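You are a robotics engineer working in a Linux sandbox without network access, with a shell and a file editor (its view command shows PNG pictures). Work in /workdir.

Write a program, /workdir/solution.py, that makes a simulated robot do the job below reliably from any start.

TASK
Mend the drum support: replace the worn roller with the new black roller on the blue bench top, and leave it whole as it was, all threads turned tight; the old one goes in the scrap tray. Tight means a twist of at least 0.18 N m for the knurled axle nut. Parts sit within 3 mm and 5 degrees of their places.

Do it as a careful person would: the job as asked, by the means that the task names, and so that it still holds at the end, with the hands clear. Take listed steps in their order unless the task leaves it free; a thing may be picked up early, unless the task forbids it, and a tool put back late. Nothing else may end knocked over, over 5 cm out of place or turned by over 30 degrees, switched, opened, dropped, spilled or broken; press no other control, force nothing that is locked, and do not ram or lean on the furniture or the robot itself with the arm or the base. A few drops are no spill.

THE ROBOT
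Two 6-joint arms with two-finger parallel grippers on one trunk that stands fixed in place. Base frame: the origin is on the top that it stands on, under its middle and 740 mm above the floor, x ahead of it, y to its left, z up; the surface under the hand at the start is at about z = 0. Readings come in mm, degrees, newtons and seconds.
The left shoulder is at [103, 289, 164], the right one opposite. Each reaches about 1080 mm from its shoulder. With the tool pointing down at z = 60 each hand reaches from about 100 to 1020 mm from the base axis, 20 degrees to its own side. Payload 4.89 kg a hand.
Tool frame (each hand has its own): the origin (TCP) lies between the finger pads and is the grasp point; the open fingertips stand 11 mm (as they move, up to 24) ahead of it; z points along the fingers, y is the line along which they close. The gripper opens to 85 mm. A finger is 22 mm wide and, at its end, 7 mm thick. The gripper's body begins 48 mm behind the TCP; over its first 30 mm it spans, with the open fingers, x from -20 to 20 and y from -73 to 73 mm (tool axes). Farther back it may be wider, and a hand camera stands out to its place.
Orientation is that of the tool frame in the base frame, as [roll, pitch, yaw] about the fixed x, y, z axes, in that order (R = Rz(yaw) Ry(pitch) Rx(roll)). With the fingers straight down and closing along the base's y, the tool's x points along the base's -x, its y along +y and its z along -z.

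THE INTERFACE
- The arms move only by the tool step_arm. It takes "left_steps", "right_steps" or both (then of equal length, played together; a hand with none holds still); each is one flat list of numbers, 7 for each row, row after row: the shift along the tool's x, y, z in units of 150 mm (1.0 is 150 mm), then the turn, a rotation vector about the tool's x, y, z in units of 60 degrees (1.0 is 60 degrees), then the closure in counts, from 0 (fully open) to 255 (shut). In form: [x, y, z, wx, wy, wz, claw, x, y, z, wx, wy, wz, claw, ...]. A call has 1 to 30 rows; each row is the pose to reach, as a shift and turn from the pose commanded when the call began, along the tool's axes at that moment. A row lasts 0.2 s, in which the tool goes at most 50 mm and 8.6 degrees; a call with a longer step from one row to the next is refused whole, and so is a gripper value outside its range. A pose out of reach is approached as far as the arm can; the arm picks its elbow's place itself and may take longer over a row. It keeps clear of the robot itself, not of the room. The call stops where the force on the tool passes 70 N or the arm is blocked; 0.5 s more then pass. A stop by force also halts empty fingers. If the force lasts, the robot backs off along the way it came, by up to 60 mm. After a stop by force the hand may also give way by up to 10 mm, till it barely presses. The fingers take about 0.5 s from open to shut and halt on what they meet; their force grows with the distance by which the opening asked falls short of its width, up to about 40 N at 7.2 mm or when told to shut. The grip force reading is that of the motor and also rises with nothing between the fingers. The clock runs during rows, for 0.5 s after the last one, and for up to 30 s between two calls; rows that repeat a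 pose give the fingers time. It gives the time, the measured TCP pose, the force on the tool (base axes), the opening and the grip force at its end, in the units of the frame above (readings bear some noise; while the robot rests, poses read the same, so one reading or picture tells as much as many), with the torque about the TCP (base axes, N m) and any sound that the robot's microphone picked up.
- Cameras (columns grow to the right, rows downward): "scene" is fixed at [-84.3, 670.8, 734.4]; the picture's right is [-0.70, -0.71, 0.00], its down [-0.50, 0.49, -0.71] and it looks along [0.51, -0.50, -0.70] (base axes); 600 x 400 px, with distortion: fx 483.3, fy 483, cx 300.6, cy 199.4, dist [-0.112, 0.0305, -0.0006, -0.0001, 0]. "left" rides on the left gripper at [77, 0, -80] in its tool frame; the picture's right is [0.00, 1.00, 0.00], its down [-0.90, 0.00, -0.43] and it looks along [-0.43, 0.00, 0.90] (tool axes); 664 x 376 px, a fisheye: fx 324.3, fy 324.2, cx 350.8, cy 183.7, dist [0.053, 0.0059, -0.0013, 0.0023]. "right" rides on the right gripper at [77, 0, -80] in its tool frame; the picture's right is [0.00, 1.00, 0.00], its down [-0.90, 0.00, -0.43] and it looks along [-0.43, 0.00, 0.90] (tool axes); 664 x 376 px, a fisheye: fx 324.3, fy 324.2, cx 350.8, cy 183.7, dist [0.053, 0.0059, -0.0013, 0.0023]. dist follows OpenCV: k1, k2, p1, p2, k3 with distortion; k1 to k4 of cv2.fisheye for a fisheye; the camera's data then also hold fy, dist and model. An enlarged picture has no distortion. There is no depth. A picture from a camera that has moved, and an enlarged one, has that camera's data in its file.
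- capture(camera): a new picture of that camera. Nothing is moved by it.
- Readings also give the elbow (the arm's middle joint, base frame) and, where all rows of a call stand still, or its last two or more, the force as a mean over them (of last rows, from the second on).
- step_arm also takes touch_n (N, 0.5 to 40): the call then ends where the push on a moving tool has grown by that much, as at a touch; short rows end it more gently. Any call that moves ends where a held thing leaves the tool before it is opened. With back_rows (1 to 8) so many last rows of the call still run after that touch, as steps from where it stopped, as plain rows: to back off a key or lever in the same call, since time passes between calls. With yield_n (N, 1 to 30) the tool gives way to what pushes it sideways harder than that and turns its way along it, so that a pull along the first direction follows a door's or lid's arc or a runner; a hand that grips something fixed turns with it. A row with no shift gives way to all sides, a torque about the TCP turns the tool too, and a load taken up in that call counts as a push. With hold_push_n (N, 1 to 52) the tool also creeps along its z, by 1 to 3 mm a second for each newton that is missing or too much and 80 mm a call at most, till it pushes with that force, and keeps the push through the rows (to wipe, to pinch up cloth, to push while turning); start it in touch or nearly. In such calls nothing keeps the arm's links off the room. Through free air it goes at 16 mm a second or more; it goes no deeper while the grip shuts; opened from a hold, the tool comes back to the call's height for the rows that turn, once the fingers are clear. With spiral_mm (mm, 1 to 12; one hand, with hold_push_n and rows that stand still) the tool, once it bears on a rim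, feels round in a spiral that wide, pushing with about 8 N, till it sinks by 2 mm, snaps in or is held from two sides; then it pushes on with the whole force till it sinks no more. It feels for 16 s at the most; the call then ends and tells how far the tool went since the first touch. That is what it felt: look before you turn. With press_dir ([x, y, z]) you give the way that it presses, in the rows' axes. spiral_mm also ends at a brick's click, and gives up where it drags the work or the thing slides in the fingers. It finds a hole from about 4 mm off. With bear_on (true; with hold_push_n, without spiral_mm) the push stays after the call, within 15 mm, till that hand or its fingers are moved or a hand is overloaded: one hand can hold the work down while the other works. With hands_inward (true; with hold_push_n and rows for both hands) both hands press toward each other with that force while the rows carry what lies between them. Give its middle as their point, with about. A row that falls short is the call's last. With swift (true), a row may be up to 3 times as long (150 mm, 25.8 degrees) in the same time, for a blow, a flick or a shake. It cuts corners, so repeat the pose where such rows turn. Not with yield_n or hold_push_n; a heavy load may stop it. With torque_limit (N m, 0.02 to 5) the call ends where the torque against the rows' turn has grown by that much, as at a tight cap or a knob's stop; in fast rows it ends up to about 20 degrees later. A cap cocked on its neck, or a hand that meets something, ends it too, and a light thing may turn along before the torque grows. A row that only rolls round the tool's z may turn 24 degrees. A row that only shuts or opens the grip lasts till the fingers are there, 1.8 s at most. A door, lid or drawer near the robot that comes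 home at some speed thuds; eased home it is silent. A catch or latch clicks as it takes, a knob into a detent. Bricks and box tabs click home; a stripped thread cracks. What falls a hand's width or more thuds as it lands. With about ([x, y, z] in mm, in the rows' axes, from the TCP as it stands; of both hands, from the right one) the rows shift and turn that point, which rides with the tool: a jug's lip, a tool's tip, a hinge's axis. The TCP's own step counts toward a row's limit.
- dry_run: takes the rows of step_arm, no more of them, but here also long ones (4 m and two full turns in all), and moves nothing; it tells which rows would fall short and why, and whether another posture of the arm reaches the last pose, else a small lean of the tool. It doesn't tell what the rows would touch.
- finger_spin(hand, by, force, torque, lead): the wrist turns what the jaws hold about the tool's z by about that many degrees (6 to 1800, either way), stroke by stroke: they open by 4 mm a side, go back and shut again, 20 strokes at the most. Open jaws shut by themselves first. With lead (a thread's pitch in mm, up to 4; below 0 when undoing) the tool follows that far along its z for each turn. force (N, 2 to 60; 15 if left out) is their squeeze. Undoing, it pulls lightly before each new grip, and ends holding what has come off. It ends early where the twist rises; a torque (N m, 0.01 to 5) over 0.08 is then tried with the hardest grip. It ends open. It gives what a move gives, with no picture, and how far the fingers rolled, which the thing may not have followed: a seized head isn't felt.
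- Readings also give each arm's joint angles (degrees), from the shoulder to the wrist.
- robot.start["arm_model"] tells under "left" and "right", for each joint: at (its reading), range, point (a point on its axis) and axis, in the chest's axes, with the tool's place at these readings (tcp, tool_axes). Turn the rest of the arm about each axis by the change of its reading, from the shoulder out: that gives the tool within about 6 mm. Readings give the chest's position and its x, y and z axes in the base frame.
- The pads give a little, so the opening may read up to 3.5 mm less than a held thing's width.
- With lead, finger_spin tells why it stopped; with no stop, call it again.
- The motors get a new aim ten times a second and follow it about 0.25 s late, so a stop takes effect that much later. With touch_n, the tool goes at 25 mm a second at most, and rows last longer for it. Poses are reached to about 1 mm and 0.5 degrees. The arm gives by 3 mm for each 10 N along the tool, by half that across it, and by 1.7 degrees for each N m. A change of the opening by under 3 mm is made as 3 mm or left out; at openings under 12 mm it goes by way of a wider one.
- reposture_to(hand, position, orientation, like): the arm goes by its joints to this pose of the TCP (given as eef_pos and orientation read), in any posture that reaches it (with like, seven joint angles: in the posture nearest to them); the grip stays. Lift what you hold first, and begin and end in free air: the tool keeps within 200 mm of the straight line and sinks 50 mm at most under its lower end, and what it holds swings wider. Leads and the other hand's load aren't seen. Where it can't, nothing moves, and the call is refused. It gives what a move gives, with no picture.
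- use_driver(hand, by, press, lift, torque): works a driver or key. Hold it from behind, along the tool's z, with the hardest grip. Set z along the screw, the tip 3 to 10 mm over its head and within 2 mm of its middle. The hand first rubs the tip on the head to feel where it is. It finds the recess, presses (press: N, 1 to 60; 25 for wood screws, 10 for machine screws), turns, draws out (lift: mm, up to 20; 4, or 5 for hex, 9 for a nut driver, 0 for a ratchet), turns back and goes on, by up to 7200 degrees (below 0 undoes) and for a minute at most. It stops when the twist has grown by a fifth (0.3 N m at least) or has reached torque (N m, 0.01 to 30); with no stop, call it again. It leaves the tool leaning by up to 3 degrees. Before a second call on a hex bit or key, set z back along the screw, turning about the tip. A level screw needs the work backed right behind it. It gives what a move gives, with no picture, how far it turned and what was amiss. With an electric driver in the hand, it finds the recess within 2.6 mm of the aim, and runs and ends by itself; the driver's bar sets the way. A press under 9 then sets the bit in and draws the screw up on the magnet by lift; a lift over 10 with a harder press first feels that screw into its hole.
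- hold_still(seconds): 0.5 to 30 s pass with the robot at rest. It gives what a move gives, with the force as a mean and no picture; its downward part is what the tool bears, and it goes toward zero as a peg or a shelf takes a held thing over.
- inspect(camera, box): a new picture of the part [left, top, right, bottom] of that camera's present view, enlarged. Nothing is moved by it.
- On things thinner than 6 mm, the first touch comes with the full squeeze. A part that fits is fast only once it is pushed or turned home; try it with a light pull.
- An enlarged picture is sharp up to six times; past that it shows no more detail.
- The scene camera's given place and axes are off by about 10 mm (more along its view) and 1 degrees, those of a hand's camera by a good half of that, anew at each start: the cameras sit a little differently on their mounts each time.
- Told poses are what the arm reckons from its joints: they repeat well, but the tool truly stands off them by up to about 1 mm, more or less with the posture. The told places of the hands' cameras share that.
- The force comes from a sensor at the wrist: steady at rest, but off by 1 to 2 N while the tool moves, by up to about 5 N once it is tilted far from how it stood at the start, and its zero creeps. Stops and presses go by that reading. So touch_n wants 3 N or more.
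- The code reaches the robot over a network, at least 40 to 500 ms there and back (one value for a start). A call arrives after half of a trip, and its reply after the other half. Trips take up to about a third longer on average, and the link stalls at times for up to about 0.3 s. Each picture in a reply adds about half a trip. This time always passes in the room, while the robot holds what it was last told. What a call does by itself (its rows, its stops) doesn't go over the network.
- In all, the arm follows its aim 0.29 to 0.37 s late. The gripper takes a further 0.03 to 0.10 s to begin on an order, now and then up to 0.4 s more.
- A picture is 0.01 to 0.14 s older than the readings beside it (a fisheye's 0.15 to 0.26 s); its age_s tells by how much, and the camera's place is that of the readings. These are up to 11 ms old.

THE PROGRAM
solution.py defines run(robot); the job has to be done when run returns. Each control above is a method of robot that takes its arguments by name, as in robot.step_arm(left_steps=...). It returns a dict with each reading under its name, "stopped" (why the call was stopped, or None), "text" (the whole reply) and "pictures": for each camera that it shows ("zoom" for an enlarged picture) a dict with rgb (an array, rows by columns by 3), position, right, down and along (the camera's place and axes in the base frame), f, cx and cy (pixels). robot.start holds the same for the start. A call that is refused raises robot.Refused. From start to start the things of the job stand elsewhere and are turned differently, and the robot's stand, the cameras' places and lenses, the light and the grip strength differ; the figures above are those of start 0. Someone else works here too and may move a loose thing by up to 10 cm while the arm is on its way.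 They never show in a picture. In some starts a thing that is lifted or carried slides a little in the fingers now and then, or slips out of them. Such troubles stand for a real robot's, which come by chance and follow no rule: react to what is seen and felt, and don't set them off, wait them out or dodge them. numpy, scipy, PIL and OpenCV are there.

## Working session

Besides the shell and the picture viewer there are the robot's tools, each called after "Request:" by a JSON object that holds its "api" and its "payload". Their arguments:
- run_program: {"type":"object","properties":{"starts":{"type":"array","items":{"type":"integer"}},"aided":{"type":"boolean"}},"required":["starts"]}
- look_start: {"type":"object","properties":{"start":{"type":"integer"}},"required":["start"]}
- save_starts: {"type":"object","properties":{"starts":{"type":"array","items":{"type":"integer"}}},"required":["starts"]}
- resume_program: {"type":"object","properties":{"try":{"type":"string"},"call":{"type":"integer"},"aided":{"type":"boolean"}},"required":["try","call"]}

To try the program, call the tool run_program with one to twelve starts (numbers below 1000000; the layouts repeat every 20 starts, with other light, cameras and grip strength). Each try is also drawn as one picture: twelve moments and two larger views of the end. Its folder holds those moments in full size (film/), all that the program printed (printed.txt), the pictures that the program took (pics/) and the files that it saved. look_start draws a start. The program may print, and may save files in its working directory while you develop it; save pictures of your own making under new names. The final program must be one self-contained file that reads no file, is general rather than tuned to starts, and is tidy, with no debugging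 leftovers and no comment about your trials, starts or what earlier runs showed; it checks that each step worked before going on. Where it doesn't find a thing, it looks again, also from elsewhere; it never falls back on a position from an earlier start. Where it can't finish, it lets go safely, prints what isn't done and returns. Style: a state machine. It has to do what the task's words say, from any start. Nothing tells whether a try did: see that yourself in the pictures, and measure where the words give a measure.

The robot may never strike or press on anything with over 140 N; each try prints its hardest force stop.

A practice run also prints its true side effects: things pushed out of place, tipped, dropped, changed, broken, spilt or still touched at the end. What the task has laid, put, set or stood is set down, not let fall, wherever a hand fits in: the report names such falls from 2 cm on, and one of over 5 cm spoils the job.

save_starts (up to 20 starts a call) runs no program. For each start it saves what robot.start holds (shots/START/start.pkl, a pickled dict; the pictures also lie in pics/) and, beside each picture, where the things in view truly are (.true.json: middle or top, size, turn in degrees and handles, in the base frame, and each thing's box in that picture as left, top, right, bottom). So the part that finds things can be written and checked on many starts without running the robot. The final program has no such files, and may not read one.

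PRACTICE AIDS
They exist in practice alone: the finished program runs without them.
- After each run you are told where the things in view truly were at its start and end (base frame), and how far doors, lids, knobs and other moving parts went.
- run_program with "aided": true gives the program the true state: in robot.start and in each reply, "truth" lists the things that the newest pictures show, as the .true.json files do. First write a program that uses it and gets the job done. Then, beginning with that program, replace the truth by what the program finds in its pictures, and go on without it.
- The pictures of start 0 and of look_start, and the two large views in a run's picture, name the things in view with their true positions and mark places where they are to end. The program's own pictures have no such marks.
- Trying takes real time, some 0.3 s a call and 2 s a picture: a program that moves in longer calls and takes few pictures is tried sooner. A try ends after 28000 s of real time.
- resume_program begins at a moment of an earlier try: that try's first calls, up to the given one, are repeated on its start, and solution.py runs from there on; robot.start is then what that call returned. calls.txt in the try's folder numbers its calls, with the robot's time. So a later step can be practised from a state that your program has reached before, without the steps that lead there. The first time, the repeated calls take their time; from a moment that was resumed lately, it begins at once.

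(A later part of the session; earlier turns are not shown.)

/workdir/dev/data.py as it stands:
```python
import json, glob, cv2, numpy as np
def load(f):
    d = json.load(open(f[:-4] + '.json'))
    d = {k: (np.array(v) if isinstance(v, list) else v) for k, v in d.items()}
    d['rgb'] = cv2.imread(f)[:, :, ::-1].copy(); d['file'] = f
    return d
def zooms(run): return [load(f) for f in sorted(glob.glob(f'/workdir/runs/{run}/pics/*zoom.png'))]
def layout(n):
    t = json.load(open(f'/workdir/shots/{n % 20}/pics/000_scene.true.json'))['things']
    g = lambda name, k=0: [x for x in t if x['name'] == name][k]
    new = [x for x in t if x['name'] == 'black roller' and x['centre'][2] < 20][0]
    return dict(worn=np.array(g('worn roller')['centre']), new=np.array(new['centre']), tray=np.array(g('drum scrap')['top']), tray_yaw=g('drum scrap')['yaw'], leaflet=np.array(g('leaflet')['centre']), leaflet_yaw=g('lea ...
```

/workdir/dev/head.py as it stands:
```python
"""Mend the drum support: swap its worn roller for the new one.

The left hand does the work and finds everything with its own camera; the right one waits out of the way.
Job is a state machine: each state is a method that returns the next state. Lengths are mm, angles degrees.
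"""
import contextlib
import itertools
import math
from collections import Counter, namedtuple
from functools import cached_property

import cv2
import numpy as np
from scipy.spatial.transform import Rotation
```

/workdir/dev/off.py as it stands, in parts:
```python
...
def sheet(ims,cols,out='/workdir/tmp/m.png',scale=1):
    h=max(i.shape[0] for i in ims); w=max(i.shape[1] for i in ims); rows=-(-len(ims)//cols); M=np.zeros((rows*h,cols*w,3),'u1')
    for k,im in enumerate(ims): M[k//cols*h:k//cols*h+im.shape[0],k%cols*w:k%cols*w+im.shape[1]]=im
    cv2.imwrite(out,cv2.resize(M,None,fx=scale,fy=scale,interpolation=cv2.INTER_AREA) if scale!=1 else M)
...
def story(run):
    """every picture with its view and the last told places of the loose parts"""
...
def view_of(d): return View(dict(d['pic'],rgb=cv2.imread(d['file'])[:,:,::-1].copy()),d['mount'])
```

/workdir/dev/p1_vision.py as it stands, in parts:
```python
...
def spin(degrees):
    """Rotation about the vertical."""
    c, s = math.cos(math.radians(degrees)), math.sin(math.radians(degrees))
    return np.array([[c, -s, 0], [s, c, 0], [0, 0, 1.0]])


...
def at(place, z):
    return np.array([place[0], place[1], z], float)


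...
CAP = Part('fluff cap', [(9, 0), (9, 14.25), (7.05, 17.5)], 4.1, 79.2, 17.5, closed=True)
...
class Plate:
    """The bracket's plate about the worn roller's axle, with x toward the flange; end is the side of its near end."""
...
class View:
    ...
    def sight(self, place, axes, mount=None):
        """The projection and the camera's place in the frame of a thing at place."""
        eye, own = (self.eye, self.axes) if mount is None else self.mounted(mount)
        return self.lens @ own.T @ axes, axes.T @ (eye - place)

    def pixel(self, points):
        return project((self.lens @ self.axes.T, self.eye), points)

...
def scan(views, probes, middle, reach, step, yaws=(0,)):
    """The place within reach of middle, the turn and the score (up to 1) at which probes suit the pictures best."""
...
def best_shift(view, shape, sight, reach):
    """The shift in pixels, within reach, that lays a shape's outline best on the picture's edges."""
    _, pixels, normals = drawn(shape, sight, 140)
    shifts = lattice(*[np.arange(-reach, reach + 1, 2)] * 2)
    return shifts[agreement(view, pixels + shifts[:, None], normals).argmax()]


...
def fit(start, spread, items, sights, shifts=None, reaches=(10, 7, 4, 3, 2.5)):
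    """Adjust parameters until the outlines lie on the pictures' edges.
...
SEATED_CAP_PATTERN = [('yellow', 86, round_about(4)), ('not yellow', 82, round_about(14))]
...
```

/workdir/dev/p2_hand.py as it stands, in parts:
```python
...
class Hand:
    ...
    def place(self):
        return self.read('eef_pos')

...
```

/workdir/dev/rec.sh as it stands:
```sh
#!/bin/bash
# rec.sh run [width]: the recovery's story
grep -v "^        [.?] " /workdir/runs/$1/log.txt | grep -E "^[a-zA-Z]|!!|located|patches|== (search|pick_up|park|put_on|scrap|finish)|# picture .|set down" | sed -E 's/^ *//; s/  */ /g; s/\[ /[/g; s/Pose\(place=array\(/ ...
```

Request:
{"api": "run_program", "payload": {"starts": [41,44,47,83,84,86,88,89,90,91,95,97], "aided": true}}

```text
start 41: the program ran to its end; ended at 451 s after 254 calls; force stops 0; side effects: none; picture: runs/020_start41/film.png
truly, at the start (base frame, mm): black roller middle [228.0, 384.0, 13.0], turned -165.0 degrees; keeper ring middle [252.0, 150.0, 48.0], turned -90.0 degrees; black roller middle [252.0, -10.0, 29.0], turned -90.0 degrees; keeper ring middle [252.0, -10.0, 48.0], turned -90.0 degrees; knurled axle nut middle [252.0, 150.0, 60.0], turned -90.0 degrees; fluff cap middle [252.0, 150.0, 79.0], turned -90.0 degrees; knurled axle nut middle [252.0, -10.0, 60.0], turned -90.0 degrees; fluff cap middle [252.0, -10.0, 79.0], turned -90.0 degrees; worn roller middle [252.0, 150.0, 29.0], turned -90.0 degrees; drum scrap top [349.0, -211.0, 4.0], turned -62.0 degrees; leaflet middle [456.0, 131.0, 133.0], turned -75.0 degrees; scrap tray middle [349.0, -211.0, 14.0], turned -62.0 degrees
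truly, at the end (base frame, mm): black roller middle [250.0, 150.0, 29.0], turned -165.0 degrees; keeper ring middle [250.0, 150.0, 48.0], turned -89.0 degrees; black roller middle [252.0, -9.0, 29.0], turned -90.0 degrees; knurled axle nut middle [250.0, 151.0, 60.0], turned -97.0 degrees; fluff cap middle [250.0, 151.0, 79.0], turned -68.0 degrees; knurled axle nut middle [252.0, -9.0, 60.0], turned -89.0 degrees; fluff cap middle [252.0, -9.0, 79.0], turned -90.0 degrees; worn roller middle [346.0, -210.0, 17.0], turned -89.0 degrees; drum scrap top [349.0, -211.0, 4.0], turned -62.0 degrees; drum support bracket middle [253.0, 71.0, 40.0], turned -90.0 degrees; leaflet middle [456.0, 131.0, 133.0], turned -75.0 degrees; scrap tray middle [349.0, -211.0, 14.0], turned -62.0 degrees
The drum support is mended.

start 44: the program ran to its end; ended at 484 s after 250 calls; force stops 0; side effects: none; picture: runs/020_start44/film.png
truly, at the start (base frame, mm): black roller middle [208.0, 282.0, 13.0], turned 150.0 degrees; keeper ring middle [252.0, 150.0, 48.0], turned -90.0 degrees; black roller middle [252.0, -10.0, 29.0], turned -90.0 degrees; keeper ring middle [252.0, -10.0, 48.0], turned -90.0 degrees; knurled axle nut middle [252.0, 150.0, 60.0], turned -90.0 degrees; fluff cap middle [252.0, 150.0, 79.0], turned -90.0 degrees; knurled axle nut middle [252.0, -10.0, 60.0], turned -90.0 degrees; fluff cap middle [252.0, -10.0, 79.0], turned -90.0 degrees; worn roller middle [252.0, 150.0, 29.0], turned -90.0 degrees; drum scrap top [343.0, -217.0, 4.0], turned -51.0 degrees; leaflet middle [459.0, 121.0, 133.0], turned -89.0 degrees; scrap tray middle [343.0, -217.0, 14.0], turned -51.0 degrees; drum support bracket middle [254.0, 70.0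, 40.0], turned -90.0 degrees
truly, at the end (base frame, mm): black roller middle [250.0, 151.0, 29.0], turned 180.0 degrees; keeper ring middle [251.0, 150.0, 48.0], turned -90.0 degrees; black roller middle [252.0, -9.0, 29.0], turned -90.0 degrees; keeper ring middle [252.0, -9.0, 48.0], turned -90.0 degrees; knurled axle nut middle [250.0, 151.0, 60.0], turned -93.0 degrees; fluff cap middle [250.0, 151.0, 79.0], turned -90.0 degrees; knurled axle nut middle [252.0, -9.0, 60.0], turned -90.0 degrees; fluff cap middle [252.0, -9.0, 79.0], turned -90.0 degrees; worn roller middle [342.0, -216.0, 17.0], turned -75.0 degrees; drum scrap top [343.0, -217.0, 4.0], turned -51.0 degrees; drum support bracket middle [253.0, 71.0, 40.0], turned -90.0 degrees; leaflet middle [459.0, 121.0, 133.0], turned -89.0 degrees; scrap tray middle [343.0, -217.0, 14.0], turned -51.0 degrees
The drum support is mended.

start 47: the program ran to its end; ended at 456 s after 264 calls; force stops 0; side effects: none; picture: runs/020_start47/film.png
truly, at the start (base frame, mm): black roller middle [283.0, 141.0, 13.0], turned 24.0 degrees; keeper ring middle [252.0, 0.0, 48.0], turned -90.0 degrees; black roller middle [252.0, -160.0, 29.0], turned -90.0 degrees; keeper ring middle [252.0, -160.0, 48.0], turned -90.0 degrees; knurled axle nut middle [252.0, 0.0, 60.0], turned -90.0 degrees; fluff cap middle [252.0, 0.0, 79.0], turned -90.0 degrees; knurled axle nut middle [252.0, -160.0, 60.0], turned -90.0 degrees; fluff cap middle [252.0, -160.0, 79.0], turned -90.0 degrees; worn roller middle [252.0, 0.0, 29.0], turned -90.0 degrees; drum scrap top [235.0, -360.0, 4.0], turned -78.0 degrees; leaflet middle [498.0, 16.0, 133.0], turned -78.0 degrees; scrap tray middle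 [235.0, -360.0, 14.0], turned -78.0 degrees
truly, at the end (base frame, mm): black roller middle [249.0, 1.0, 29.0], turned 24.0 degrees; keeper ring middle [250.0, 1.0, 48.0], turned -86.0 degrees; black roller middle [252.0, -159.0, 29.0], turned -89.0 degrees; keeper ring middle [252.0, -159.0, 48.0], turned -89.0 degrees; knurled axle nut middle [250.0, 1.0, 60.0], turned -77.0 degrees; fluff cap middle [250.0, 1.0, 79.0], turned -90.0 degrees; knurled axle nut middle [252.0, -159.0, 60.0], turned -89.0 degrees; fluff cap middle [252.0, -159.0, 79.0], turned -89.0 degrees; worn roller middle [232.0, -356.0, 17.0], turned -90.0 degrees; drum scrap top [235.0, -360.0, 4.0], turned -78.0 degrees; drum support bracket middle [253.0, -79.0, 40.0], turned -89.0 degrees; leaflet middle [498.0, 16.0, 133.0], turned -78.0 degrees; scrap tray middle [235.0, -360.0, 14.0], turned -78.0 degrees
keeper ring: the fingers did not find it.
The drum support is mended.

start 83: the program ran to its end; ended at 1023 s after 728 calls; force stops 0; side effects: none; picture: runs/020_start83/film.png
truly, at the start (base frame, mm): black roller middle [172.0, 27.0, 13.0], turned 10.0 degrees; keeper ring middle [302.0, 50.0, 48.0], turned -90.0 degrees; black roller middle [302.0, -110.0, 29.0], turned -90.0 degrees; keeper ring middle [302.0, -110.0, 48.0], turned -90.0 degrees; knurled axle nut middle [302.0, 50.0, 60.0], turned -90.0 degrees; fluff cap middle [302.0, 50.0, 79.0], turned -90.0 degrees; knurled axle nut middle [302.0, -110.0, 60.0], turned -90.0 degrees; fluff cap middle [302.0, -110.0, 79.0], turned -90.0 degrees; worn roller middle [302.0, 50.0, 29.0], turned -90.0 degrees; drum scrap top [433.0, -287.0, 4.0], turned -64.0 degrees; leaflet middle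 [473.0, 71.0, 133.0], turned -92.0 degrees; scrap tray middle [433.0, -287.0, 14.0], turned -64.0 degrees; drum support bracket middle [304.0, -30.0, 40.0], turned -90.0 degrees
truly, at the end (base frame, mm): black roller middle [301.0, 51.0, 29.0], turned 12.0 degrees; keeper ring middle [302.0, 51.0, 48.0], turned -90.0 degrees; black roller middle [302.0, -109.0, 29.0], turned -90.0 degrees; keeper ring middle [302.0, -109.0, 48.0], turned -90.0 degrees; knurled axle nut middle [302.0, 51.0, 60.0], turned -91.0 degrees; fluff cap middle [302.0, 51.0, 79.0], turned -90.0 degrees; knurled axle nut middle [302.0, -109.0, 60.0], turned -90.0 degrees; fluff cap middle [302.0, -109.0, 79.0], turned -90.0 degrees; worn roller middle [434.0, -284.0, 17.0], turned -81.0 degrees; drum scrap top [433.0, -287.0, 4.0], turned -64.0 degrees; leaflet middle [473.0, 71.0, 133.0], turned -92.0 degrees; drum support bracket middle [304.0, -29.0, 40.0], turned -90.0 degrees; scrap tray middle [433.0, -287.0, 14.0], turned -64.0 degrees
Setting up: the views of the axle do not agree.
new roller: it slipped out of the fingers.
new roller: it slipped out of the fingers.
new roller: it slipped out of the fingers.
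new roller: it slipped out of the fingers.
keeper ring: it slipped out of the fingers.
The drum support is mended.

start 84: the program ran to its end; ended at 588 s after 328 calls; force stops 0; side effects: none; picture: runs/020_start84/film.png
truly, at the start (base frame, mm): black roller middle [208.0, 282.0, 13.0], turned 150.0 degrees; keeper ring middle [252.0, 150.0, 48.0], turned -90.0 degrees; black roller middle [252.0, -10.0, 29.0], turned -90.0 degrees; keeper ring middle [252.0, -10.0, 48.0], turned -90.0 degrees; knurled axle nut middle [252.0, 150.0, 60.0], turned -90.0 degrees; fluff cap middle [252.0, 150.0, 79.0], turned -90.0 degrees; knurled axle nut middle [252.0, -10.0, 60.0], turned -90.0 degrees; fluff cap middle [252.0, -10.0, 79.0], turned -90.0 degrees; worn roller middle [252.0, 150.0, 29.0], turned -90.0 degrees; drum scrap top [343.0, -217.0, 4.0], turned -51.0 degrees; leaflet middle [459.0, 121.0, 133.0], turned -89.0 degrees; scrap tray middle [343.0, -217.0, 14.0], turned -51.0 degrees; drum support bracket middle [254.0, 70.0, 40.0], turned -90.0 degrees
truly, at the end (base frame, mm): black roller middle [276.0, 134.0, 29.0], turned 149.0 degrees; keeper ring middle [276.0, 134.0, 48.0], turned -93.0 degrees; black roller middle [285.0, -25.0, 29.0], turned -88.0 degrees; keeper ring middle [285.0, -25.0, 48.0], turned -87.0 degrees; knurled axle nut middle [276.0, 135.0, 60.0], turned -57.0 degrees; fluff cap middle [276.0, 135.0, 79.0], turned -86.0 degrees; knurled axle nut middle [285.0, -25.0, 60.0], turned -87.0 degrees; fluff cap middle [285.0, -25.0, 79.0], turned -87.0 degrees; worn roller middle [340.0, -216.0, 17.0], turned -69.0 degrees; drum scrap top [343.0, -217.0, 4.0], turned -51.0 degrees; leaflet middle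 [459.0, 121.0, 133.0], turned -89.0 degrees; drum support bracket middle [283.0, 55.0, 40.0], turned -87.0 degrees; scrap tray middle [343.0, -217.0, 14.0], turned -51.0 degrees
knurled nut: it slipped out of the fingers.
new roller: it did not go down on the axle.
keeper ring: the fingers did not find it.
The drum support is mended.

start 86: the program ran to its end; ended at 463 s after 239 calls; force stops 0; side effects: none; picture: runs/020_start86/film.png
truly, at the start (base frame, mm): black roller middle [251.0, -32.0, 13.0], turned -117.0 degrees; keeper ring middle [352.0, 100.0, 48.0], turned -90.0 degrees; black roller middle [352.0, -60.0, 29.0], turned -90.0 degrees; keeper ring middle [352.0, -60.0, 48.0], turned -90.0 degrees; knurled axle nut middle [352.0, 100.0, 60.0], turned -90.0 degrees; fluff cap middle [352.0, 100.0, 79.0], turned -90.0 degrees; knurled axle nut middle [352.0, -60.0, 60.0], turned -90.0 degrees; fluff cap middle [352.0, -60.0, 79.0], turned -90.0 degrees; worn roller middle [352.0, 100.0, 29.0], turned -90.0 degrees; drum scrap top [442.0, -280.0, 4.0], turned -83.0 degrees; leaflet middle [609.0, 108.0, 133.0], turned -87.0 degrees; scrap tray middle [442.0, -280.0, 14.0], turned -83.0 degrees; drum support bracket middle [354.0, 20.0, 40.0], turned -90.0 degrees
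truly, at the end (base frame, mm): black roller middle [351.0, 101.0, 29.0], turned -117.0 degrees; keeper ring middle [350.0, 100.0, 48.0], turned -89.0 degrees; black roller middle [352.0, -59.0, 29.0], turned -90.0 degrees; keeper ring middle [352.0, -60.0, 48.0], turned -90.0 degrees; knurled axle nut middle [351.0, 100.0, 60.0], turned -97.0 degrees; fluff cap middle [351.0, 100.0, 79.0], turned -90.0 degrees; knurled axle nut middle [352.0, -60.0, 60.0], turned -90.0 degrees; fluff cap middle [352.0, -60.0, 79.0], turned -90.0 degrees; worn roller middle [436.0, -276.0, 17.0], turned -90.0 degrees; drum scrap top [442.0, -280.0, 4.0], turned -83.0 degrees; drum support bracket middle [353.0, 20.0, 40.0], turned -90.0 degrees; leaflet middle [609.0, 108.0, 133.0], turned -87.0 degrees
The drum support is mended.

start 88: the program ran to its end; ended at 517 s after 283 calls; force stops 0; side effects: none; picture: runs/020_start88/film.png
truly, at the start (base frame, mm): black roller middle [363.0, 242.0, 13.0], turned -100.0 degrees; keeper ring middle [352.0, 50.0, 48.0], turned -90.0 degrees; black roller middle [352.0, -110.0, 29.0], turned -90.0 degrees; keeper ring middle [352.0, -110.0, 48.0], turned -90.0 degrees; knurled axle nut middle [352.0, 50.0, 60.0], turned -90.0 degrees; fluff cap middle [352.0, 50.0, 79.0], turned -90.0 degrees; knurled axle nut middle [352.0, -110.0, 60.0], turned -90.0 degrees; fluff cap middle [352.0, -110.0, 79.0], turned -90.0 degrees; worn roller middle [352.0, 50.0, 29.0], turned -90.0 degrees; drum scrap top [316.0, -273.0, 4.0], turned -78.0 degrees; leaflet middle [615.0, -6.0, 133.0], turned -90.0 degrees; scrap tray middle [316.0, -273.0, 14.0], turned -78.0 degrees; drum support bracket middle [354.0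, -30.0, 40.0], turned -90.0 degrees
truly, at the end (base frame, mm): black roller middle [350.0, 51.0, 29.0], turned -100.0 degrees; keeper ring middle [351.0, 51.0, 48.0], turned -94.0 degrees; black roller middle [352.0, -109.0, 29.0], turned -90.0 degrees; keeper ring middle [352.0, -109.0, 48.0], turned -90.0 degrees; knurled axle nut middle [350.0, 51.0, 60.0], turned -93.0 degrees; fluff cap middle [350.0, 51.0, 79.0], turned -90.0 degrees; knurled axle nut middle [352.0, -109.0, 60.0], turned -90.0 degrees; fluff cap middle [352.0, -109.0, 79.0], turned -90.0 degrees; worn roller middle [316.0, -269.0, 17.0], turned -90.0 degrees; drum scrap top [316.0, -273.0, 4.0], turned -78.0 degrees; drum support bracket middle [353.0, -29.0, 40.0], turned -90.0 degrees; leaflet middle [615.0, -6.0, 133.0], turned -90.0 degrees; scrap tray middle [316.0, -273.0, 14.0], turned -78.0 degrees
knurled nut: it slipped out of the fingers.
keeper ring: the fingers did not find it.
The drum support is mended.

start 89: the program ran to its end; ended at 417 s after 236 calls; force stops 0; side effects: none; picture: runs/020_start89/film.png
truly, at the start (base frame, mm): black roller middle [260.0, 253.0, 13.0], turned 59.0 degrees; keeper ring middle [252.0, 100.0, 48.0], turned -90.0 degrees; black roller middle [252.0, -60.0, 29.0], turned -90.0 degrees; keeper ring middle [252.0, -60.0, 48.0], turned -90.0 degrees; knurled axle nut middle [252.0, 100.0, 60.0], turned -90.0 degrees; fluff cap middle [252.0, 100.0, 79.0], turned -90.0 degrees; knurled axle nut middle [252.0, -60.0, 60.0], turned -90.0 degrees; fluff cap middle [252.0, -60.0, 79.0], turned -90.0 degrees; worn roller middle [252.0, 100.0, 29.0], turned -90.0 degrees; drum scrap top [321.0, -291.0, 4.0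], turned -125.0 degrees; leaflet middle [439.0, 89.0, 133.0], turned -92.0 degrees; scrap tray middle [321.0, -291.0, 14.0], turned -125.0 degrees; drum support bracket middle [254.0, 20.0, 40.0], turned -90.0 degrees
truly, at the end (base frame, mm): black roller middle [250.0, 100.0, 29.0], turned 59.0 degrees; keeper ring middle [250.0, 100.0, 48.0], turned -89.0 degrees; black roller middle [252.0, -60.0, 29.0], turned -90.0 degrees; keeper ring middle [252.0, -60.0, 48.0], turned -90.0 degrees; knurled axle nut middle [250.0, 100.0, 60.0], turned -95.0 degrees; fluff cap middle [250.0, 100.0, 79.0], turned -89.0 degrees; knurled axle nut middle [252.0, -60.0, 60.0], turned -90.0 degrees; fluff cap middle [252.0, -60.0, 79.0], turned -90.0 degrees; worn roller middle [318.0, -288.0, 17.0], turned -104.0 degrees; drum scrap top [321.0, -291.0, 4.0], turned -125.0 degrees; leaflet middle [439.0, 89.0, 133.0], turned -92.0 degrees; drum support bracket middle [253.0, 20.0, 40.0], turned -90.0 degrees
The drum support is mended.

start 90: the program ran to its end; ended at 474 s after 234 calls; force stops 0; side effects: none; picture: runs/020_start90/film.png
truly, at the start (base frame, mm): black roller middle [201.0, 124.0, 13.0], turned 75.0 degrees; keeper ring middle [352.0, 50.0, 48.0], turned -90.0 degrees; black roller middle [352.0, -110.0, 29.0], turned -90.0 degrees; keeper ring middle [352.0, -110.0, 48.0], turned -90.0 degrees; knurled axle nut middle [352.0, 50.0, 60.0], turned -90.0 degrees; fluff cap middle [352.0, 50.0, 79.0], turned -90.0 degrees; knurled axle nut middle [352.0, -110.0, 60.0], turned -90.0 degrees; fluff cap middle [352.0, -110.0, 79.0], turned -90.0 degrees; worn roller middle [352.0, 50.0, 29.0], turned -90.0 degrees;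 drum scrap top [355.0, -335.0, 4.0], turned -107.0 degrees; leaflet middle [584.0, 33.0, 133.0], turned -86.0 degrees; scrap tray middle [355.0, -335.0, 14.0], turned -107.0 degrees; drum support bracket middle [354.0, -30.0, 40.0], turned -90.0 degrees
truly, at the end (base frame, mm): black roller middle [350.0, 51.0, 29.0], turned 75.0 degrees; keeper ring middle [350.0, 50.0, 48.0], turned -89.0 degrees; black roller middle [352.0, -110.0, 29.0], turned -89.0 degrees; keeper ring middle [352.0, -110.0, 48.0], turned -89.0 degrees; knurled axle nut middle [350.0, 50.0, 60.0], turned -97.0 degrees; fluff cap middle [350.0, 50.0, 79.0], turned -89.0 degrees; knurled axle nut middle [352.0, -110.0, 60.0], turned -89.0 degrees; fluff cap middle [352.0, -110.0, 79.0], turned -89.0 degrees; worn roller middle [350.0, -332.0, 17.0], turned -90.0 degrees; drum scrap top [355.0, -335.0, 4.0], turned -107.0 degrees; drum support bracket middle [353.0, -30.0, 40.0], turned -89.0 degrees; leaflet middle [584.0, 33.0, 133.0], turned -86.0 degrees
The drum support is mended.

start 91: the program ran to its end; ended at 501 s after 247 calls; force stops 0; side effects: none; picture: runs/020_start91/film.png
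truly, at the start (base frame, mm): black roller middle [177.0, 206.0, 13.0], turned 68.0 degrees; keeper ring middle [352.0, 150.0, 48.0], turned -90.0 degrees; black roller middle [352.0, -10.0, 29.0], turned -90.0 degrees; keeper ring middle [352.0, -10.0, 48.0], turned -90.0 degrees; knurled axle nut middle [352.0, 150.0, 60.0], turned -90.0 degrees; fluff cap middle [352.0, 150.0, 79.0], turned -90.0 degrees; knurled axle nut middle [352.0, -10.0, 60.0], turned -90.0 degrees; fluff cap middle [352.0, -10.0, 79.0], turned -90.0 degrees; worn roller middle [352.0, 150.0, 29.0], turned -90.0 degrees; drum scrap top [386.0, -199.0, 4.0], turned -81.0 degrees; leaflet middle [554.0, 183.0, 133.0], turned -104.0 degrees; scrap tray middle [386.0, -199.0, 14.0], turned -81.0 degrees
truly, at the end (base frame, mm): black roller middle [350.0, 150.0, 29.0], turned 69.0 degrees; keeper ring middle [350.0, 150.0, 48.0], turned -90.0 degrees; black roller middle [352.0, -10.0, 29.0], turned -89.0 degrees; keeper ring middle [352.0, -10.0, 48.0], turned -89.0 degrees; knurled axle nut middle [350.0, 150.0, 60.0], turned -98.0 degrees; fluff cap middle [350.0, 150.0, 79.0], turned -89.0 degrees; knurled axle nut middle [352.0, -10.0, 60.0], turned -89.0 degrees; fluff cap middle [352.0, -10.0, 79.0], turned -89.0 degrees; worn roller middle [385.0, -196.0, 17.0], turned -90.0 degrees; drum scrap top [386.0, -199.0, 4.0], turned -81.0 degrees; drum support bracket middle [353.0, 70.0, 40.0], turned -89.0 degrees; leaflet middle [554.0, 183.0, 133.0], turned -104.0 degrees; scrap tray middle [386.0, -199.0, 14.0], turned -81.0 degrees
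The drum support is mended.

start 95: the program ran to its end; ended at 458 s after 240 calls; force stops 0; side effects: none; picture: runs/020_start95/film.png
truly, at the start (base frame, mm): black roller middle [328.0, 270.0, 13.0], turned 74.0 degrees; keeper ring middle [302.0, 150.0, 48.0], turned -90.0 degrees; black roller middle [302.0, -10.0, 29.0], turned -90.0 degrees; keeper ring middle [302.0, -10.0, 48.0], turned -90.0 degrees; knurled axle nut middle [302.0, 150.0, 60.0], turned -90.0 degrees; fluff cap middle [302.0, 150.0, 79.0], turned -90.0 degrees; knurled axle nut middle [302.0, -10.0, 60.0], turned -90.0 degrees; fluff cap middle [302.0, -10.0, 79.0], turned -90.0 degrees; worn roller middle [302.0, 150.0, 29.0], turned -90.0 degrees; drum scrap top [343.0, -185.0, 4.0], turned -66.0 degrees; leaflet middle [584.0, 193.0, 133.0], turned -87.0 degrees; scrap tray middle [343.0, -185.0, 14.0], turned -66.0 degrees
truly, at the end (base frame, mm): black roller middle [300.0, 151.0, 29.0], turned 105.0 degrees; keeper ring middle [300.0, 150.0, 48.0], turned -89.0 degrees; black roller middle [302.0, -9.0, 29.0], turned -89.0 degrees; keeper ring middle [302.0, -9.0, 48.0], turned -89.0 degrees; knurled axle nut middle [300.0, 151.0, 60.0], turned -95.0 degrees; fluff cap middle [300.0, 151.0, 79.0], turned -90.0 degrees; knurled axle nut middle [302.0, -9.0, 60.0], turned -89.0 degrees; fluff cap middle [302.0, -9.0, 79.0], turned -89.0 degrees; worn roller middle [344.0, -184.0, 17.0], turned -90.0 degrees; drum scrap top [343.0, -185.0, 4.0], turned -66.0 degrees; drum support bracket middle [303.0, 71.0, 40.0], turned -89.0 degrees; leaflet middle [584.0, 193.0, 133.0], turned -87.0 degrees; scrap tray middle [343.0, -185.0, 14.0],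 turned -66.0 degrees
The drum support is mended.

start 97: the program ran to its end; ended at 531 s after 279 calls; force stops 0; side effects: none; picture: runs/020_start97/film.png
truly, at the start (base frame, mm): black roller middle [208.0, 195.0, 13.0], turned 101.0 degrees; keeper ring middle [352.0, 50.0, 48.0], turned -90.0 degrees; black roller middle [352.0, -110.0, 29.0], turned -90.0 degrees; keeper ring middle [352.0, -110.0, 48.0], turned -90.0 degrees; knurled axle nut middle [352.0, 50.0, 60.0], turned -90.0 degrees; fluff cap middle [352.0, 50.0, 79.0], turned -90.0 degrees; knurled axle nut middle [352.0, -110.0, 60.0], turned -90.0 degrees; fluff cap middle [352.0, -110.0, 79.0], turned -90.0 degrees; worn roller middle [352.0, 50.0, 29.0], turned -90.0 degrees; drum scrap top [262.0, -327.0, 4.0], turned -90.0 degrees; leaflet middle [570.0, -51.0, 133.0], turned -83.0 degrees; scrap tray middle [262.0, -327.0, 14.0], turned -90.0 degrees; drum support bracket middle [354.0, -30.0, 40.0], turned -90.0 degrees
truly, at the end (base frame, mm): black roller middle [349.0, 51.0, 29.0], turned 102.0 degrees; keeper ring middle [350.0, 50.0, 48.0], turned -75.0 degrees; black roller middle [351.0, -109.0, 29.0], turned -89.0 degrees; keeper ring middle [351.0, -109.0, 48.0], turned -89.0 degrees; knurled axle nut middle [349.0, 51.0, 60.0], turned -91.0 degrees; fluff cap middle [349.0, 51.0, 79.0], turned -89.0 degrees; knurled axle nut middle [351.0, -109.0, 60.0], turned -89.0 degrees; fluff cap middle [351.0, -109.0, 79.0], turned -89.0 degrees; worn roller middle [260.0, -322.0, 17.0], turned -90.0 degrees; drum scrap top [262.0, -327.0, 4.0], turned -90.0 degrees; drum support bracket middle [352.0, -29.0, 40.0], turned -89.0 degrees; leaflet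 middle [570.0, -51.0, 133.0], turned -83.0 degrees
keeper ring: the fingers did not find it.
The drum support is mended.
```

```bash
cd /workdir/dev; ./rec.sh 020_start84 170; grep -nE "^ +(plate|calibrated|bracket)" ../runs/020_start84/log.txt | cut -c1-150 | awk '{$1="";print}' | uniq | tr '\n' ';'; echo; grep -E "^ +(calibrated|bracket)" ../runs/020_start83/log.txt | head -8; for r in 47 88 97; do grep -B9 -A6 "did not find" ../runs/020_start$r/log.txt | grep -E "standing|picture .|did not" | cut -c1-200; done
```

```text
# black roller [208, 282, 13] y150 t0; worn roller [252, 150, 29] y-90 t0; 
== park fluff cap 40.1
set down [0.6 0.6 -0.3]
# fluff cap [152, 151, 9] y-89 t0
knurled nut: it slipped out of the fingers.
# keeper ring [277, 134, 48] y-87 t0; black roller [285, -25, 29] y-88 t0; keeper ring [286, -26, 48] y-87 t0; knurled axle nut [277, 134, 67] y126 t0; knurled axle nut [
== park knurled nut 175.5
set down [0.2 -0.3 0.4]
# knurled axle nut [179, 89, 8] y-38 t0
== park keeper ring 206.5
set down [0.6 0.1 0.4 ]
# keeper ring [292, 255, 5] y-90 t0; knurled axle nut [286, -26, 60] y-87 t0; fluff cap [286, -26, 79] y-87 t0
== scrap worn roller 237.8
# worn roller [339, -216, 127] y-69 t1
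set down [-0 -0.3 0.4 ]
# worn roller [340, -216, 17] y-69 t0
== pick_up new roller 253.8
== park new roller 269.4
set down [0.3 0.4 0.3 ]
== pick_up new roller 284.7
# black roller [164, 9, 13] y150 t0
== put_on new roller 298.1
# black roller [277, 134, 126] y152 t0
new roller: it did not go down on the axle.
== put_on new roller 319.8
# black roller [278, 134, 123] y149 t0
# black roller [277, 134, 29] y149 t0
== pick_up keeper ring 340.1
keeper ring: the fingers did not find it.
# keeper ring [198, 246, 5] y-110 t0
== search keeper ring 364
patches 197,246 197,247 197,247 197,247 197,247 197,247 197,247 197,247
located [198.2, 245.8, 4.9 ]), yaw=147.2, tilt=0.6) 0.9
== pick_up keeper ring 381.6
== park keeper ring 399.1
set down [0.3 -0.1 0. ]
== pick_up keeper ring 413.1
# keeper ring [291, 253, 5] y-95 t0
== put_on keeper ring 426
# keeper ring [278, 132, 119] y-93 t0
# keeper ring [277, 134, 48] y-93 t0
== pick_up knurled nut 442.8
== put_on knurled nut 455.9
# knurled axle nut [278, 134, 122] y-36 t2
# black roller [276, 134, 29] y150 t0; keeper ring [276, 134, 48] y-93 t0; keeper ring [285, -25, 48] y-87 t0; knurled axle nut [276, 134, 67] y-37 t0; knurled axle nut [
# black roller [276, 134, 29] y149 t0; knurled axle nut [276, 135, 60] y-57 t0
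== pick_up fluff cap 558.8
== put_on fluff cap 571.8
# fluff cap [277, 136, 122] y-86 t0
# fluff cap [276, 135, 79] y-86 t0
== finish fluff cap 586.3
The drum support is mended.
 bracket [248. 64. 0.] 0.0 0.97; calibrated [ -1.99 5.4 0.04 0.15 1.03 -0.34 252.05 149.5 0.23] [ -0.26 4.04 1.09 0.16 0.39 0.16 252.25 149.82 -0.23] [0; bracket [252. 68. 0.] 0.0 0.98; plate [252.29 149.74 -0.25] 1.0; plate [252.13 149.91 -0.24] 1.0; bracket [280. 52. 0.] 3.0 0.96; plate [277.32 134.33 2.85] 1.0; plate [277.46 134.17 2.84] 1.0; plate [277.02 133.78 2.88] 1.0; plate [277.31 134.09 2.83] 1.0; plate [277.34 133.96 2.83] 1.0; plate [277.09 133.78 2.83] 1.0; bracket [282. 52. 0.] 3.0 0.96; plate [277.27 133.99 2.83] 1.0; plate [277.1 134.02 2.85] 1.0; plate [277.24 134.11 2.77] 1.0; plate [276.16 134.2 3.07] 1.0; plate [276.08 134.28 3.07] 1.0; plate [276.28 134.71 3.08] 1.0; plate [276.44 134.41 3.05] 1.0;
    bracket [297.71 -25.71   0.  ] 0.0 0.81
    calibrated [  2.99  -3.7    6.16  -1.18  -2.64   1.42 302.13  49.11  10.8 ] [  3.02   2.22  10.61   0.73  -2.59   0.34 304.75  51.03   9.48] [0.42 0.19 0.32 0.31 0.23 0.16 0.11 0.14]
    bracket [300. -28.   0.] 0.0 0.83
    calibrated [  3.71  -4.62   3.01  -1.53  -2.73   0.81 302.11  49.38   4.6 ] [ -3.25   0.69  24.24   0.44  -0.01  -0.05 301.88  49.99  -0.18] [0.82 0.74 0.74 0.72 1.   1.   0.73 1.  ]
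    bracket [304. -32.   0.] 0.0 0.96
    bracket [302.67 -30.67   0.  ] 0.0 0.94
    bracket [304. -30.   0.] 0.0 0.94
    bracket [302.67 -30.67   0.  ] 0.0 0.93
    standing keeper ring [350.65 -79.87   4.5 ] [349.86 -79.97   4.5 ] 0.95
keeper ring: the fingers did not find it.
        # picture keeper ring [350.0, -155.0, 5.0] y-87 t0
    standing keeper ring [252.08 -30.77   4.5 ] [251.82 -31.01   4.5 ] 0.94
keeper ring: the fingers did not find it.
        # picture keeper ring [190.0, 45.0, 5.0] y-94 t0
    standing keeper ring [250.46 -30.04   4.5 ] [250.73 -30.69   4.5 ] 0.94
keeper ring: the fingers did not find it.
        # picture keeper ring [194.0, 24.0, 5.0] y-75 t0
```

```bash
cd /workdir/dev; grep -B14 -A8 "slipped" ../runs/020_start84/log.txt | sed 's/  */ /g' | cut -c1-330; echo; grep -B6 -A3 "did not go down" ../runs/020_start84/log.txt | sed 's/  */ /g' | cut -c1-260;  grep -B16 "did not go down" ../runs/020_start84/log.txt | grep -E "grip|picture|plate"
```

```text
 . t110.9 n1 p[251.8 149.6 83.9] o[-179.8 -0.2 -46.1] F[-0.4 0.6 0.2] T[-0.09 -0.04 -0.01] g43.2 j165 
 . t114.6 n15 p[251.5 149.4 83.6] o[180. 0.1 -16. ] F[-0.1 0.3 0.2] T[-0.06 -0.02 0.01] g43.2 j-165 
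 . t115.9 n1 p[251.7 150. 83.7] o[-179.9 0.1 -15.8] F[0.2 0.2 0.5] T[ 0.04 -0.01 0.01] g28.8 j-165 
 . t119.7 n15 p[251.6 149.9 84.8] o[-179.8 0. -46. ] F[0. 1. 0.5] T[-0.06 -0.02 -0.03] g28.8 j165 
 . t120.8 n1 p[251.7 150. 84.8] o[179.8 0.2 -46. ] F[0. 0.5 0.3] T[-0.09 0. 0. ] g43.9 j165 
 . t124.6 n15 p[252. 150. 84.5] o[-179.8 0.1 -15.9] F[-0.5 0.6 0.7] T[-0.1 -0.06 -0.01] g43.9 j-165 
 . t126.4 n1 p[251.5 149.8 84.7] o[-179.9 0.1 -15.9] F[-0.2 -2.1 0.5] T[-0.1 0.03 0. ] g28.8 j-165 
 . t130.3 n15 p[253. 149.2 86.8] o[179.9 -0.5 -45.3] F[ 2.9 -3.3 1.2] T[-0.13 -0.13 0. ] g28.8 j165 
 . t132.4 n6 {'touch_n': 3} p[252.6 149.3 90.7] o[-180. -0.3 -45.3] F[ 0.1 0.4 -0.1] T[-0.08 0.02 -0.01] g28.8 j165 stopped in row 6 (left hand): TOUCH 
 . t133.6 n2 p[252.8 149.1 87.4] o[180. -0.4 -45.4] F[0.7 0.1 0.6] T[-0.1 0.02 0.01] g28.8 j165 
 . t134.8 n1 p[252.8 149.1 87.3] o[180. -0.4 -45.4] F[0.2 0.6 0.7] T[-0.1 0.03 0.01] g43.9 j165 
 . t138.6 n15 p[252.9 148.9 87. ] o[179.7 -0.3 -15.5] F[-0.2 0.4 0.3] T[-0.06 -0.03 0. ] g43.9 j-165 
 . t139.7 n1 p[252.5 149.6 86.8] o[179.9 -0.2 -15.4] F[-1.2 3.2 2.1] T[ 0.04 -0.01 -0.01] g28.8 j-165 
 . t142.8 n15 p[252. 149.2 87.3] o[-179.7 0.1 -177.7] F[-1.1 1.2 0.4] T[0.02 0.03 0. ] g0.0 j33 stopped in row 10 (left hand): the held thing left the tool; the commanded pose is now the measured one 
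knurled nut: it slipped out of the fingers.
 == recover knurled nut 142.8
 . t144.2 n1 p[252.1 149. 87.4] o[-179.7 0.1 -177.7] F[-0.1 -0.4 0.4] T[ 0.04 0. -0.01] g43.6 j33 
 . t147.2 n3 {'touch_n': 10} p[251.5 149.2 140.1] o[-179.7 0.1 -177.7] F[0.2 0.6 0. ] T[-0.11 0.04 -0.01] g43.6 j33 
 == survey knurled nut 147.2
 . t150.0 n9 p[350.4 189.6 379.8] o[179.9 -11.8 179.8] F[-0.3 -0.3 0.3] T[ 0.02 -0.06 -0.01] g43.6 j15 
 # picture keeper ring [277.0, 134.0, 48.0] y-87 t0; black roller [285.0, -25.0, 29.0] y-88 t0; keeper ring [286.0, -26.0, 48.0] y-87 t0; knurled axle nut [277.0, 134.0, 67.0] y126 t0; knurled axle nut [286.0, -25.0, 60.0] y-87 t0; fluff cap [286.0, -25.0, 79.0] y-87 t0; worn roller [277.0, 134.0, 29.0] y-87 t0; drum support bra
 . t152.8 n8 p[359.3 -30.9 359.8] o[179.9 -11.9 179.9] F[-0.2 0.7 0.5] T[-0.12 -0.04 0.02] g43.6 j38 
 # picture 

 . t312.4 n20 {'touch_n': 4} p[277. 133.9 45.9] o[ 179.9 0.1 -177.5] F[0. 1.1 1.3] T[-0.13 0.03 0.01] g54.7 j34 stopped in row 17 (left hand): TOUCH 
 put on True [ 0.48 -0.08 3.54]
 . t313.6 n6 {'touch_n': 6} p[277. 133.9 45.9] o[ 179.9 0.1 -177.5] F[0. 1.1 1.5] T[-0.16 -0.01 0.01] g54.7 j34 stopped in row 3 (left hand): TOUCH 
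 put on True [ 0.48 -0.08 3.54]
 . t315.0 n6 {'touch_n': 8} p[277. 133.9 45.9] o[ 179.9 0.1 -177.5] F[0.6 0.9 1.7] T[-0.13 0.05 0.01] g54.7 j34 stopped in row 4 (left hand): TOUCH 
 put on True [ 0.48 -0.08 3.54]
new roller: it did not go down on the axle.
 . t319.8 n4 {'touch_n': 6} p[276.1 134.3 140.4] o[ 179.9 0.1 -177.5] F[ 0.6 0. -0.6] T[-0.01 0.09 0. ] g54.7 j34 
 == put_on new roller 319.8
 . t321.1 n2 p[277.5 133.6 140. ] o[ 179.9 0.1 -177.5] F[-0.3 0.2 -1.1] T[-0.04 -0.03 0.01] g54.7 j34 
        # picture black roller [277.0, 134.0, 126.0] y152 t0
    plate [277.31 134.09   2.83] 1.0
    grip new roller [  0.82   0.07 -13.36] -0.06 0.92 was [  0.45   0.12 -13.1 ] 0.0 vs axle [ 0.7  -0.18]
```

```bash
cd /workdir/dev; for r in ../runs/020* ../runs/019_start6[356] ../runs/016*; do echo -n "${r##*_} "; awk '/== unscrew/{f=1;next} /^ +== /{f=0} f&&/touch_n.: 3/{print prev; print} {prev=$0}' $r/log.txt | sed -E 's/ +/ /g; s/\[ /[/g' | sed -E 's/.* p\[[-0-9.]+ [-0-9.]+ ([0-9.]+) ?\].*F(\[[^]]*\]).* j-?[0-9]+ ?(stopped in row [0-9]+)?.*/z\1 F\2 \3;/' | tr '\n' ' '; echo; done
```

```text
start41 z86.6 F[0.3 0.1 -0.1] ; z91.6 F[0.3 0.1 0. ] ; 
start44 z87.2 F[-0.4 -0.5 0.2] ; z91.3 F[-0.4 -0.3 -0.4] ; 
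start47 z86.2 F[-0.2 0.7 0.7] ; z91.8 F[-0.5 0.6 -0.4] ; 
start83 z86.1 F[-0.4 0.5 0. ] ; z91. F[-0.4 0.3 -0.1] ; 
start84 z86.8 F[2.9 -3.3 1.2] ; z90.7 F[0.1 0.4 -0.1] stopped in row 6; z86.9 F[-0.1 0.6 0.5] ; z92. F[-0.2 0. -0.3] ; 
start86 z86.4 F[0.8 0.4 -0.1] ; z91.5 F[0.5 0.7 -0.4] ; 
start88 z86.5 F[-0.8 -1.8 0. ] ; z91.9 F[0.3 -0.1 -1.1] ; 
start89 z86. F[-3.7 0.9 -0.1] ; z86. F[-0.7 0.8 -0.2] stopped in row 3; z86.7 F[0.6 0.3 -0.5] ; z91.9 F[0. 0.1 -0.6] ; 
start90 z87. F[-0.1 0.6 -0.2] ; z91.7 F[-0.2 0.3 -0.3] ; 
start91 z86.1 F[0.7 -0.6 -0.8] ; z91. F[-0.2 -0.5 -0.6] ; 
start95 z85.9 F[-1.2 -5.1 -0.8] ; z85.9 F[-0.5 -0.6 -0.8] stopped in row 3; z86.6 F[0.1 -0.2 -0.4] ; z91.8 F[-0.3 0.6 -0.6] ; 
start97 z86.4 F[-3.1 -0.9 -0.4] ; z91.2 F[0. 0.2 -0.3] ; 
start63 z86.4 F[0.2 -0.5 0.4] ; z91.4 F[-0.2 -0.5 -0.3] ; 
start65 z86.3 F[-1. 0.1 -1.3] ; z91.5 F[-0.7 0.1 -0.8] ; 
start66 z85.9 F[0.2 0. -0.3] ; z85.9 F[0.2 0.1 -0.6] stopped in row 3; z86.7 F[0. -0.6 -0.4] ; z91.8 F[0. -0.2 -0.5] ; 
start41 z86.2 F[0. -0.2 0.4] ; z91.3 F[0. -0.1 0. ] ; 
start42 z86. F[-0.2 0. -0.7] ; z91.6 F[-0.1 0.2 -1.1] ; 
start43 z87.2 F[0.6 -0.6 -0.4] ; z92.2 F[0.6 -0.5 -0.3] ; 
start44 z86.3 F[-2.5 -4.5 2.6] ; z86.3 F[0. 0. -0.8] stopped in row 3; z87.3 F[0.7 -2.7 -0.4] ; z92.4 F[0.3 -0.6 0.4] ; 
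start47 z86.2 F[-0.3 0. 0.3] ; z91.3 F[-0.5 0.6 -0.6] ; 
start52 z86.1 F[-0.2 -2.1 0.4] ; z91.3 F[0.2 0. -0.3] ; 
start53 z86.1 F[0.9 0.3 -0.6] ; z91. F[0.2 0.1 -1.3] ; 
start59 z86.3 F[0. -0.4 0.1] ; z91.4 F[0.3 -0.3 -0.7] ; 
```

```bash
cd /workdir/dev; grep -h "calibrated" ../runs/01[2-9]*/log.txt ../runs/020*/log.txt | sed -E 's/.*\] \[([^]]*)\] \[([^]]*)\]/\1/' | awk '{printf "%6.1f %6.1f %6.1f | %5.1f %5.1f %5.1f\n",$1,$2,$3,$4,$5,$6}' | sort -u -k3,3n | paste - - - ; cat > t_cal.py <<'EOF'
from off import *
import sys
def solve(views,place,yaw,spread,rounds=1):
    PL=Plate(); items=[(v,s) for s in (CAP,PL) for v in views]
    sights=lambda x:[v.sight(at(x[6:8],CAP.seat*(s is CAP)),spin(x[8]),x[:6]) for v,s in items]
    start=[0]*6+[*place[:2],yaw]
    caps=[scan([v],SEATED_CAP_PATTERN,place,45,1)[0] for v in views]
    sh=[v.pixel(at(c,84))-v.pixel(at(place,84)) for v,c in zip(views,caps)]
    x,_=fit(start,spread,items[:len(views)],sights,sh,())
    print('  rough',x)
    for _ in range(rounds):
        sh=[best_shift(v,s,g,30 if s is CAP else 60) for (v,s),g in zip(items,sights(x))]
        x,q=fit(x,spread,items,sights,sh)
        print('  ',x,np.array(q))
    return x
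run=sys.argv[1]
ds=[d for d in story(run) if d['state'].startswith('calibrate')][:4]
for d in ds: d['mount']=np.zeros(6)
V=[view_of(d) for d in ds]; place=at(ds[-1]['p'],0)
solve(V,place,0,(6,6,6,.7,.7,.7,15,15,4),2); solve(V,place,0,(6,6,15,.7,.7,.7,15,15,2),2)
sheet([v.rgb[:,:,::-1].astype('u1') for v in V],4,scale=.5)
EOF
python t_cal.py 020_start83
```

```text
   1.1    6.4   -8.0 |   0.0   0.0   0.6	  -2.5    1.9   -7.7 |  -0.4   0.5   0.3	   2.6    0.3   -7.2 |   0.3  -1.0   0.2
   3.0    0.2   -7.1 |   0.3  -1.0   0.3	  -1.3   -3.3   -6.1 |   0.2  -0.7   0.2	  -1.6   -3.4   -6.0 |   0.2  -0.6  -0.0
  -4.0   -2.0   -2.8 |   0.1   0.2   0.5	  -1.3   -4.1   -2.5 |   0.1  -0.4   0.6	   3.1   -3.8   -2.4 |  -0.6   0.2  -0.4
  -0.4    2.4   -2.3 |   0.5  -0.5   0.6	   0.4   -7.2   -1.4 |   0.1  -0.1   0.4	  -3.7   -0.3   -0.8 |   0.2   0.5   0.9
   2.0   -8.0   -0.4 |  -0.0  -0.4   0.2	  -0.3    4.0    1.1 |   0.2   0.4   0.2	   2.2   -0.8    2.5 |   0.6  -0.2   0.6
   1.1    0.5    2.6 |  -0.2   0.4  -0.4	   0.2   -0.5    3.0 |   0.5  -0.4   0.6	   6.7   -1.1    3.4 |   0.2  -0.3   1.1
   6.2   -1.1    3.5 |   0.2  -0.1   0.8	   1.2   -1.5    4.1 |   0.3  -0.4   0.4	   1.9    0.5    4.5 |   0.3   0.1  -0.3
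   4.8    3.3    4.7 |   0.2   0.3   0.7	   3.3    1.5    4.8 |  -0.0   0.0   0.0	  -4.3    4.2    5.7 |   0.2   0.3  -0.2
  -0.5   -2.5    6.3 |   0.2  -0.2  -0.4	   4.4    3.6    6.4 |  -0.2   0.2   0.7	   4.5   -0.5    7.0 |   0.5   0.3   1.0
   4.7   -0.4    7.2 |   0.5   0.3   1.1	   3.0    2.2   10.6 |   0.7  -2.6   0.3	  -3.2    0.7   24.2 |   0.4  -0.0  -0.1
  rough [  3.68  -3.71   6.44  -1.13  -2.89   1.42 302.19  48.91  11.16]
   [  4.04   3.35   8.2    1.2   -2.88   0.41 304.81  51.29   7.58] [0.47 0.17 0.31 0.28 0.36 0.16 0.09 0.24]
   [ -3.45   1.12  24.3    0.53   0.07  -0.35 301.99  50.14   0.1 ] [0.83 0.72 0.72 0.74 1.   1.   0.73 1.  ]
  rough [  4.57  -4.98   4.12  -1.52  -3.2    1.33 302.26  48.84   1.3 ]
   [ -3.43   1.09  24.29   0.52   0.06  -0.34 301.99  50.14   0.09] [0.84 0.72 0.72 0.74 1.   1.   0.73 1.  ]
   [ -3.56   1.08  24.33   0.52   0.11  -0.42 301.99  50.14   0.17] [0.83 0.72 0.72 0.74 1.   1.   0.73 1.  ]
```

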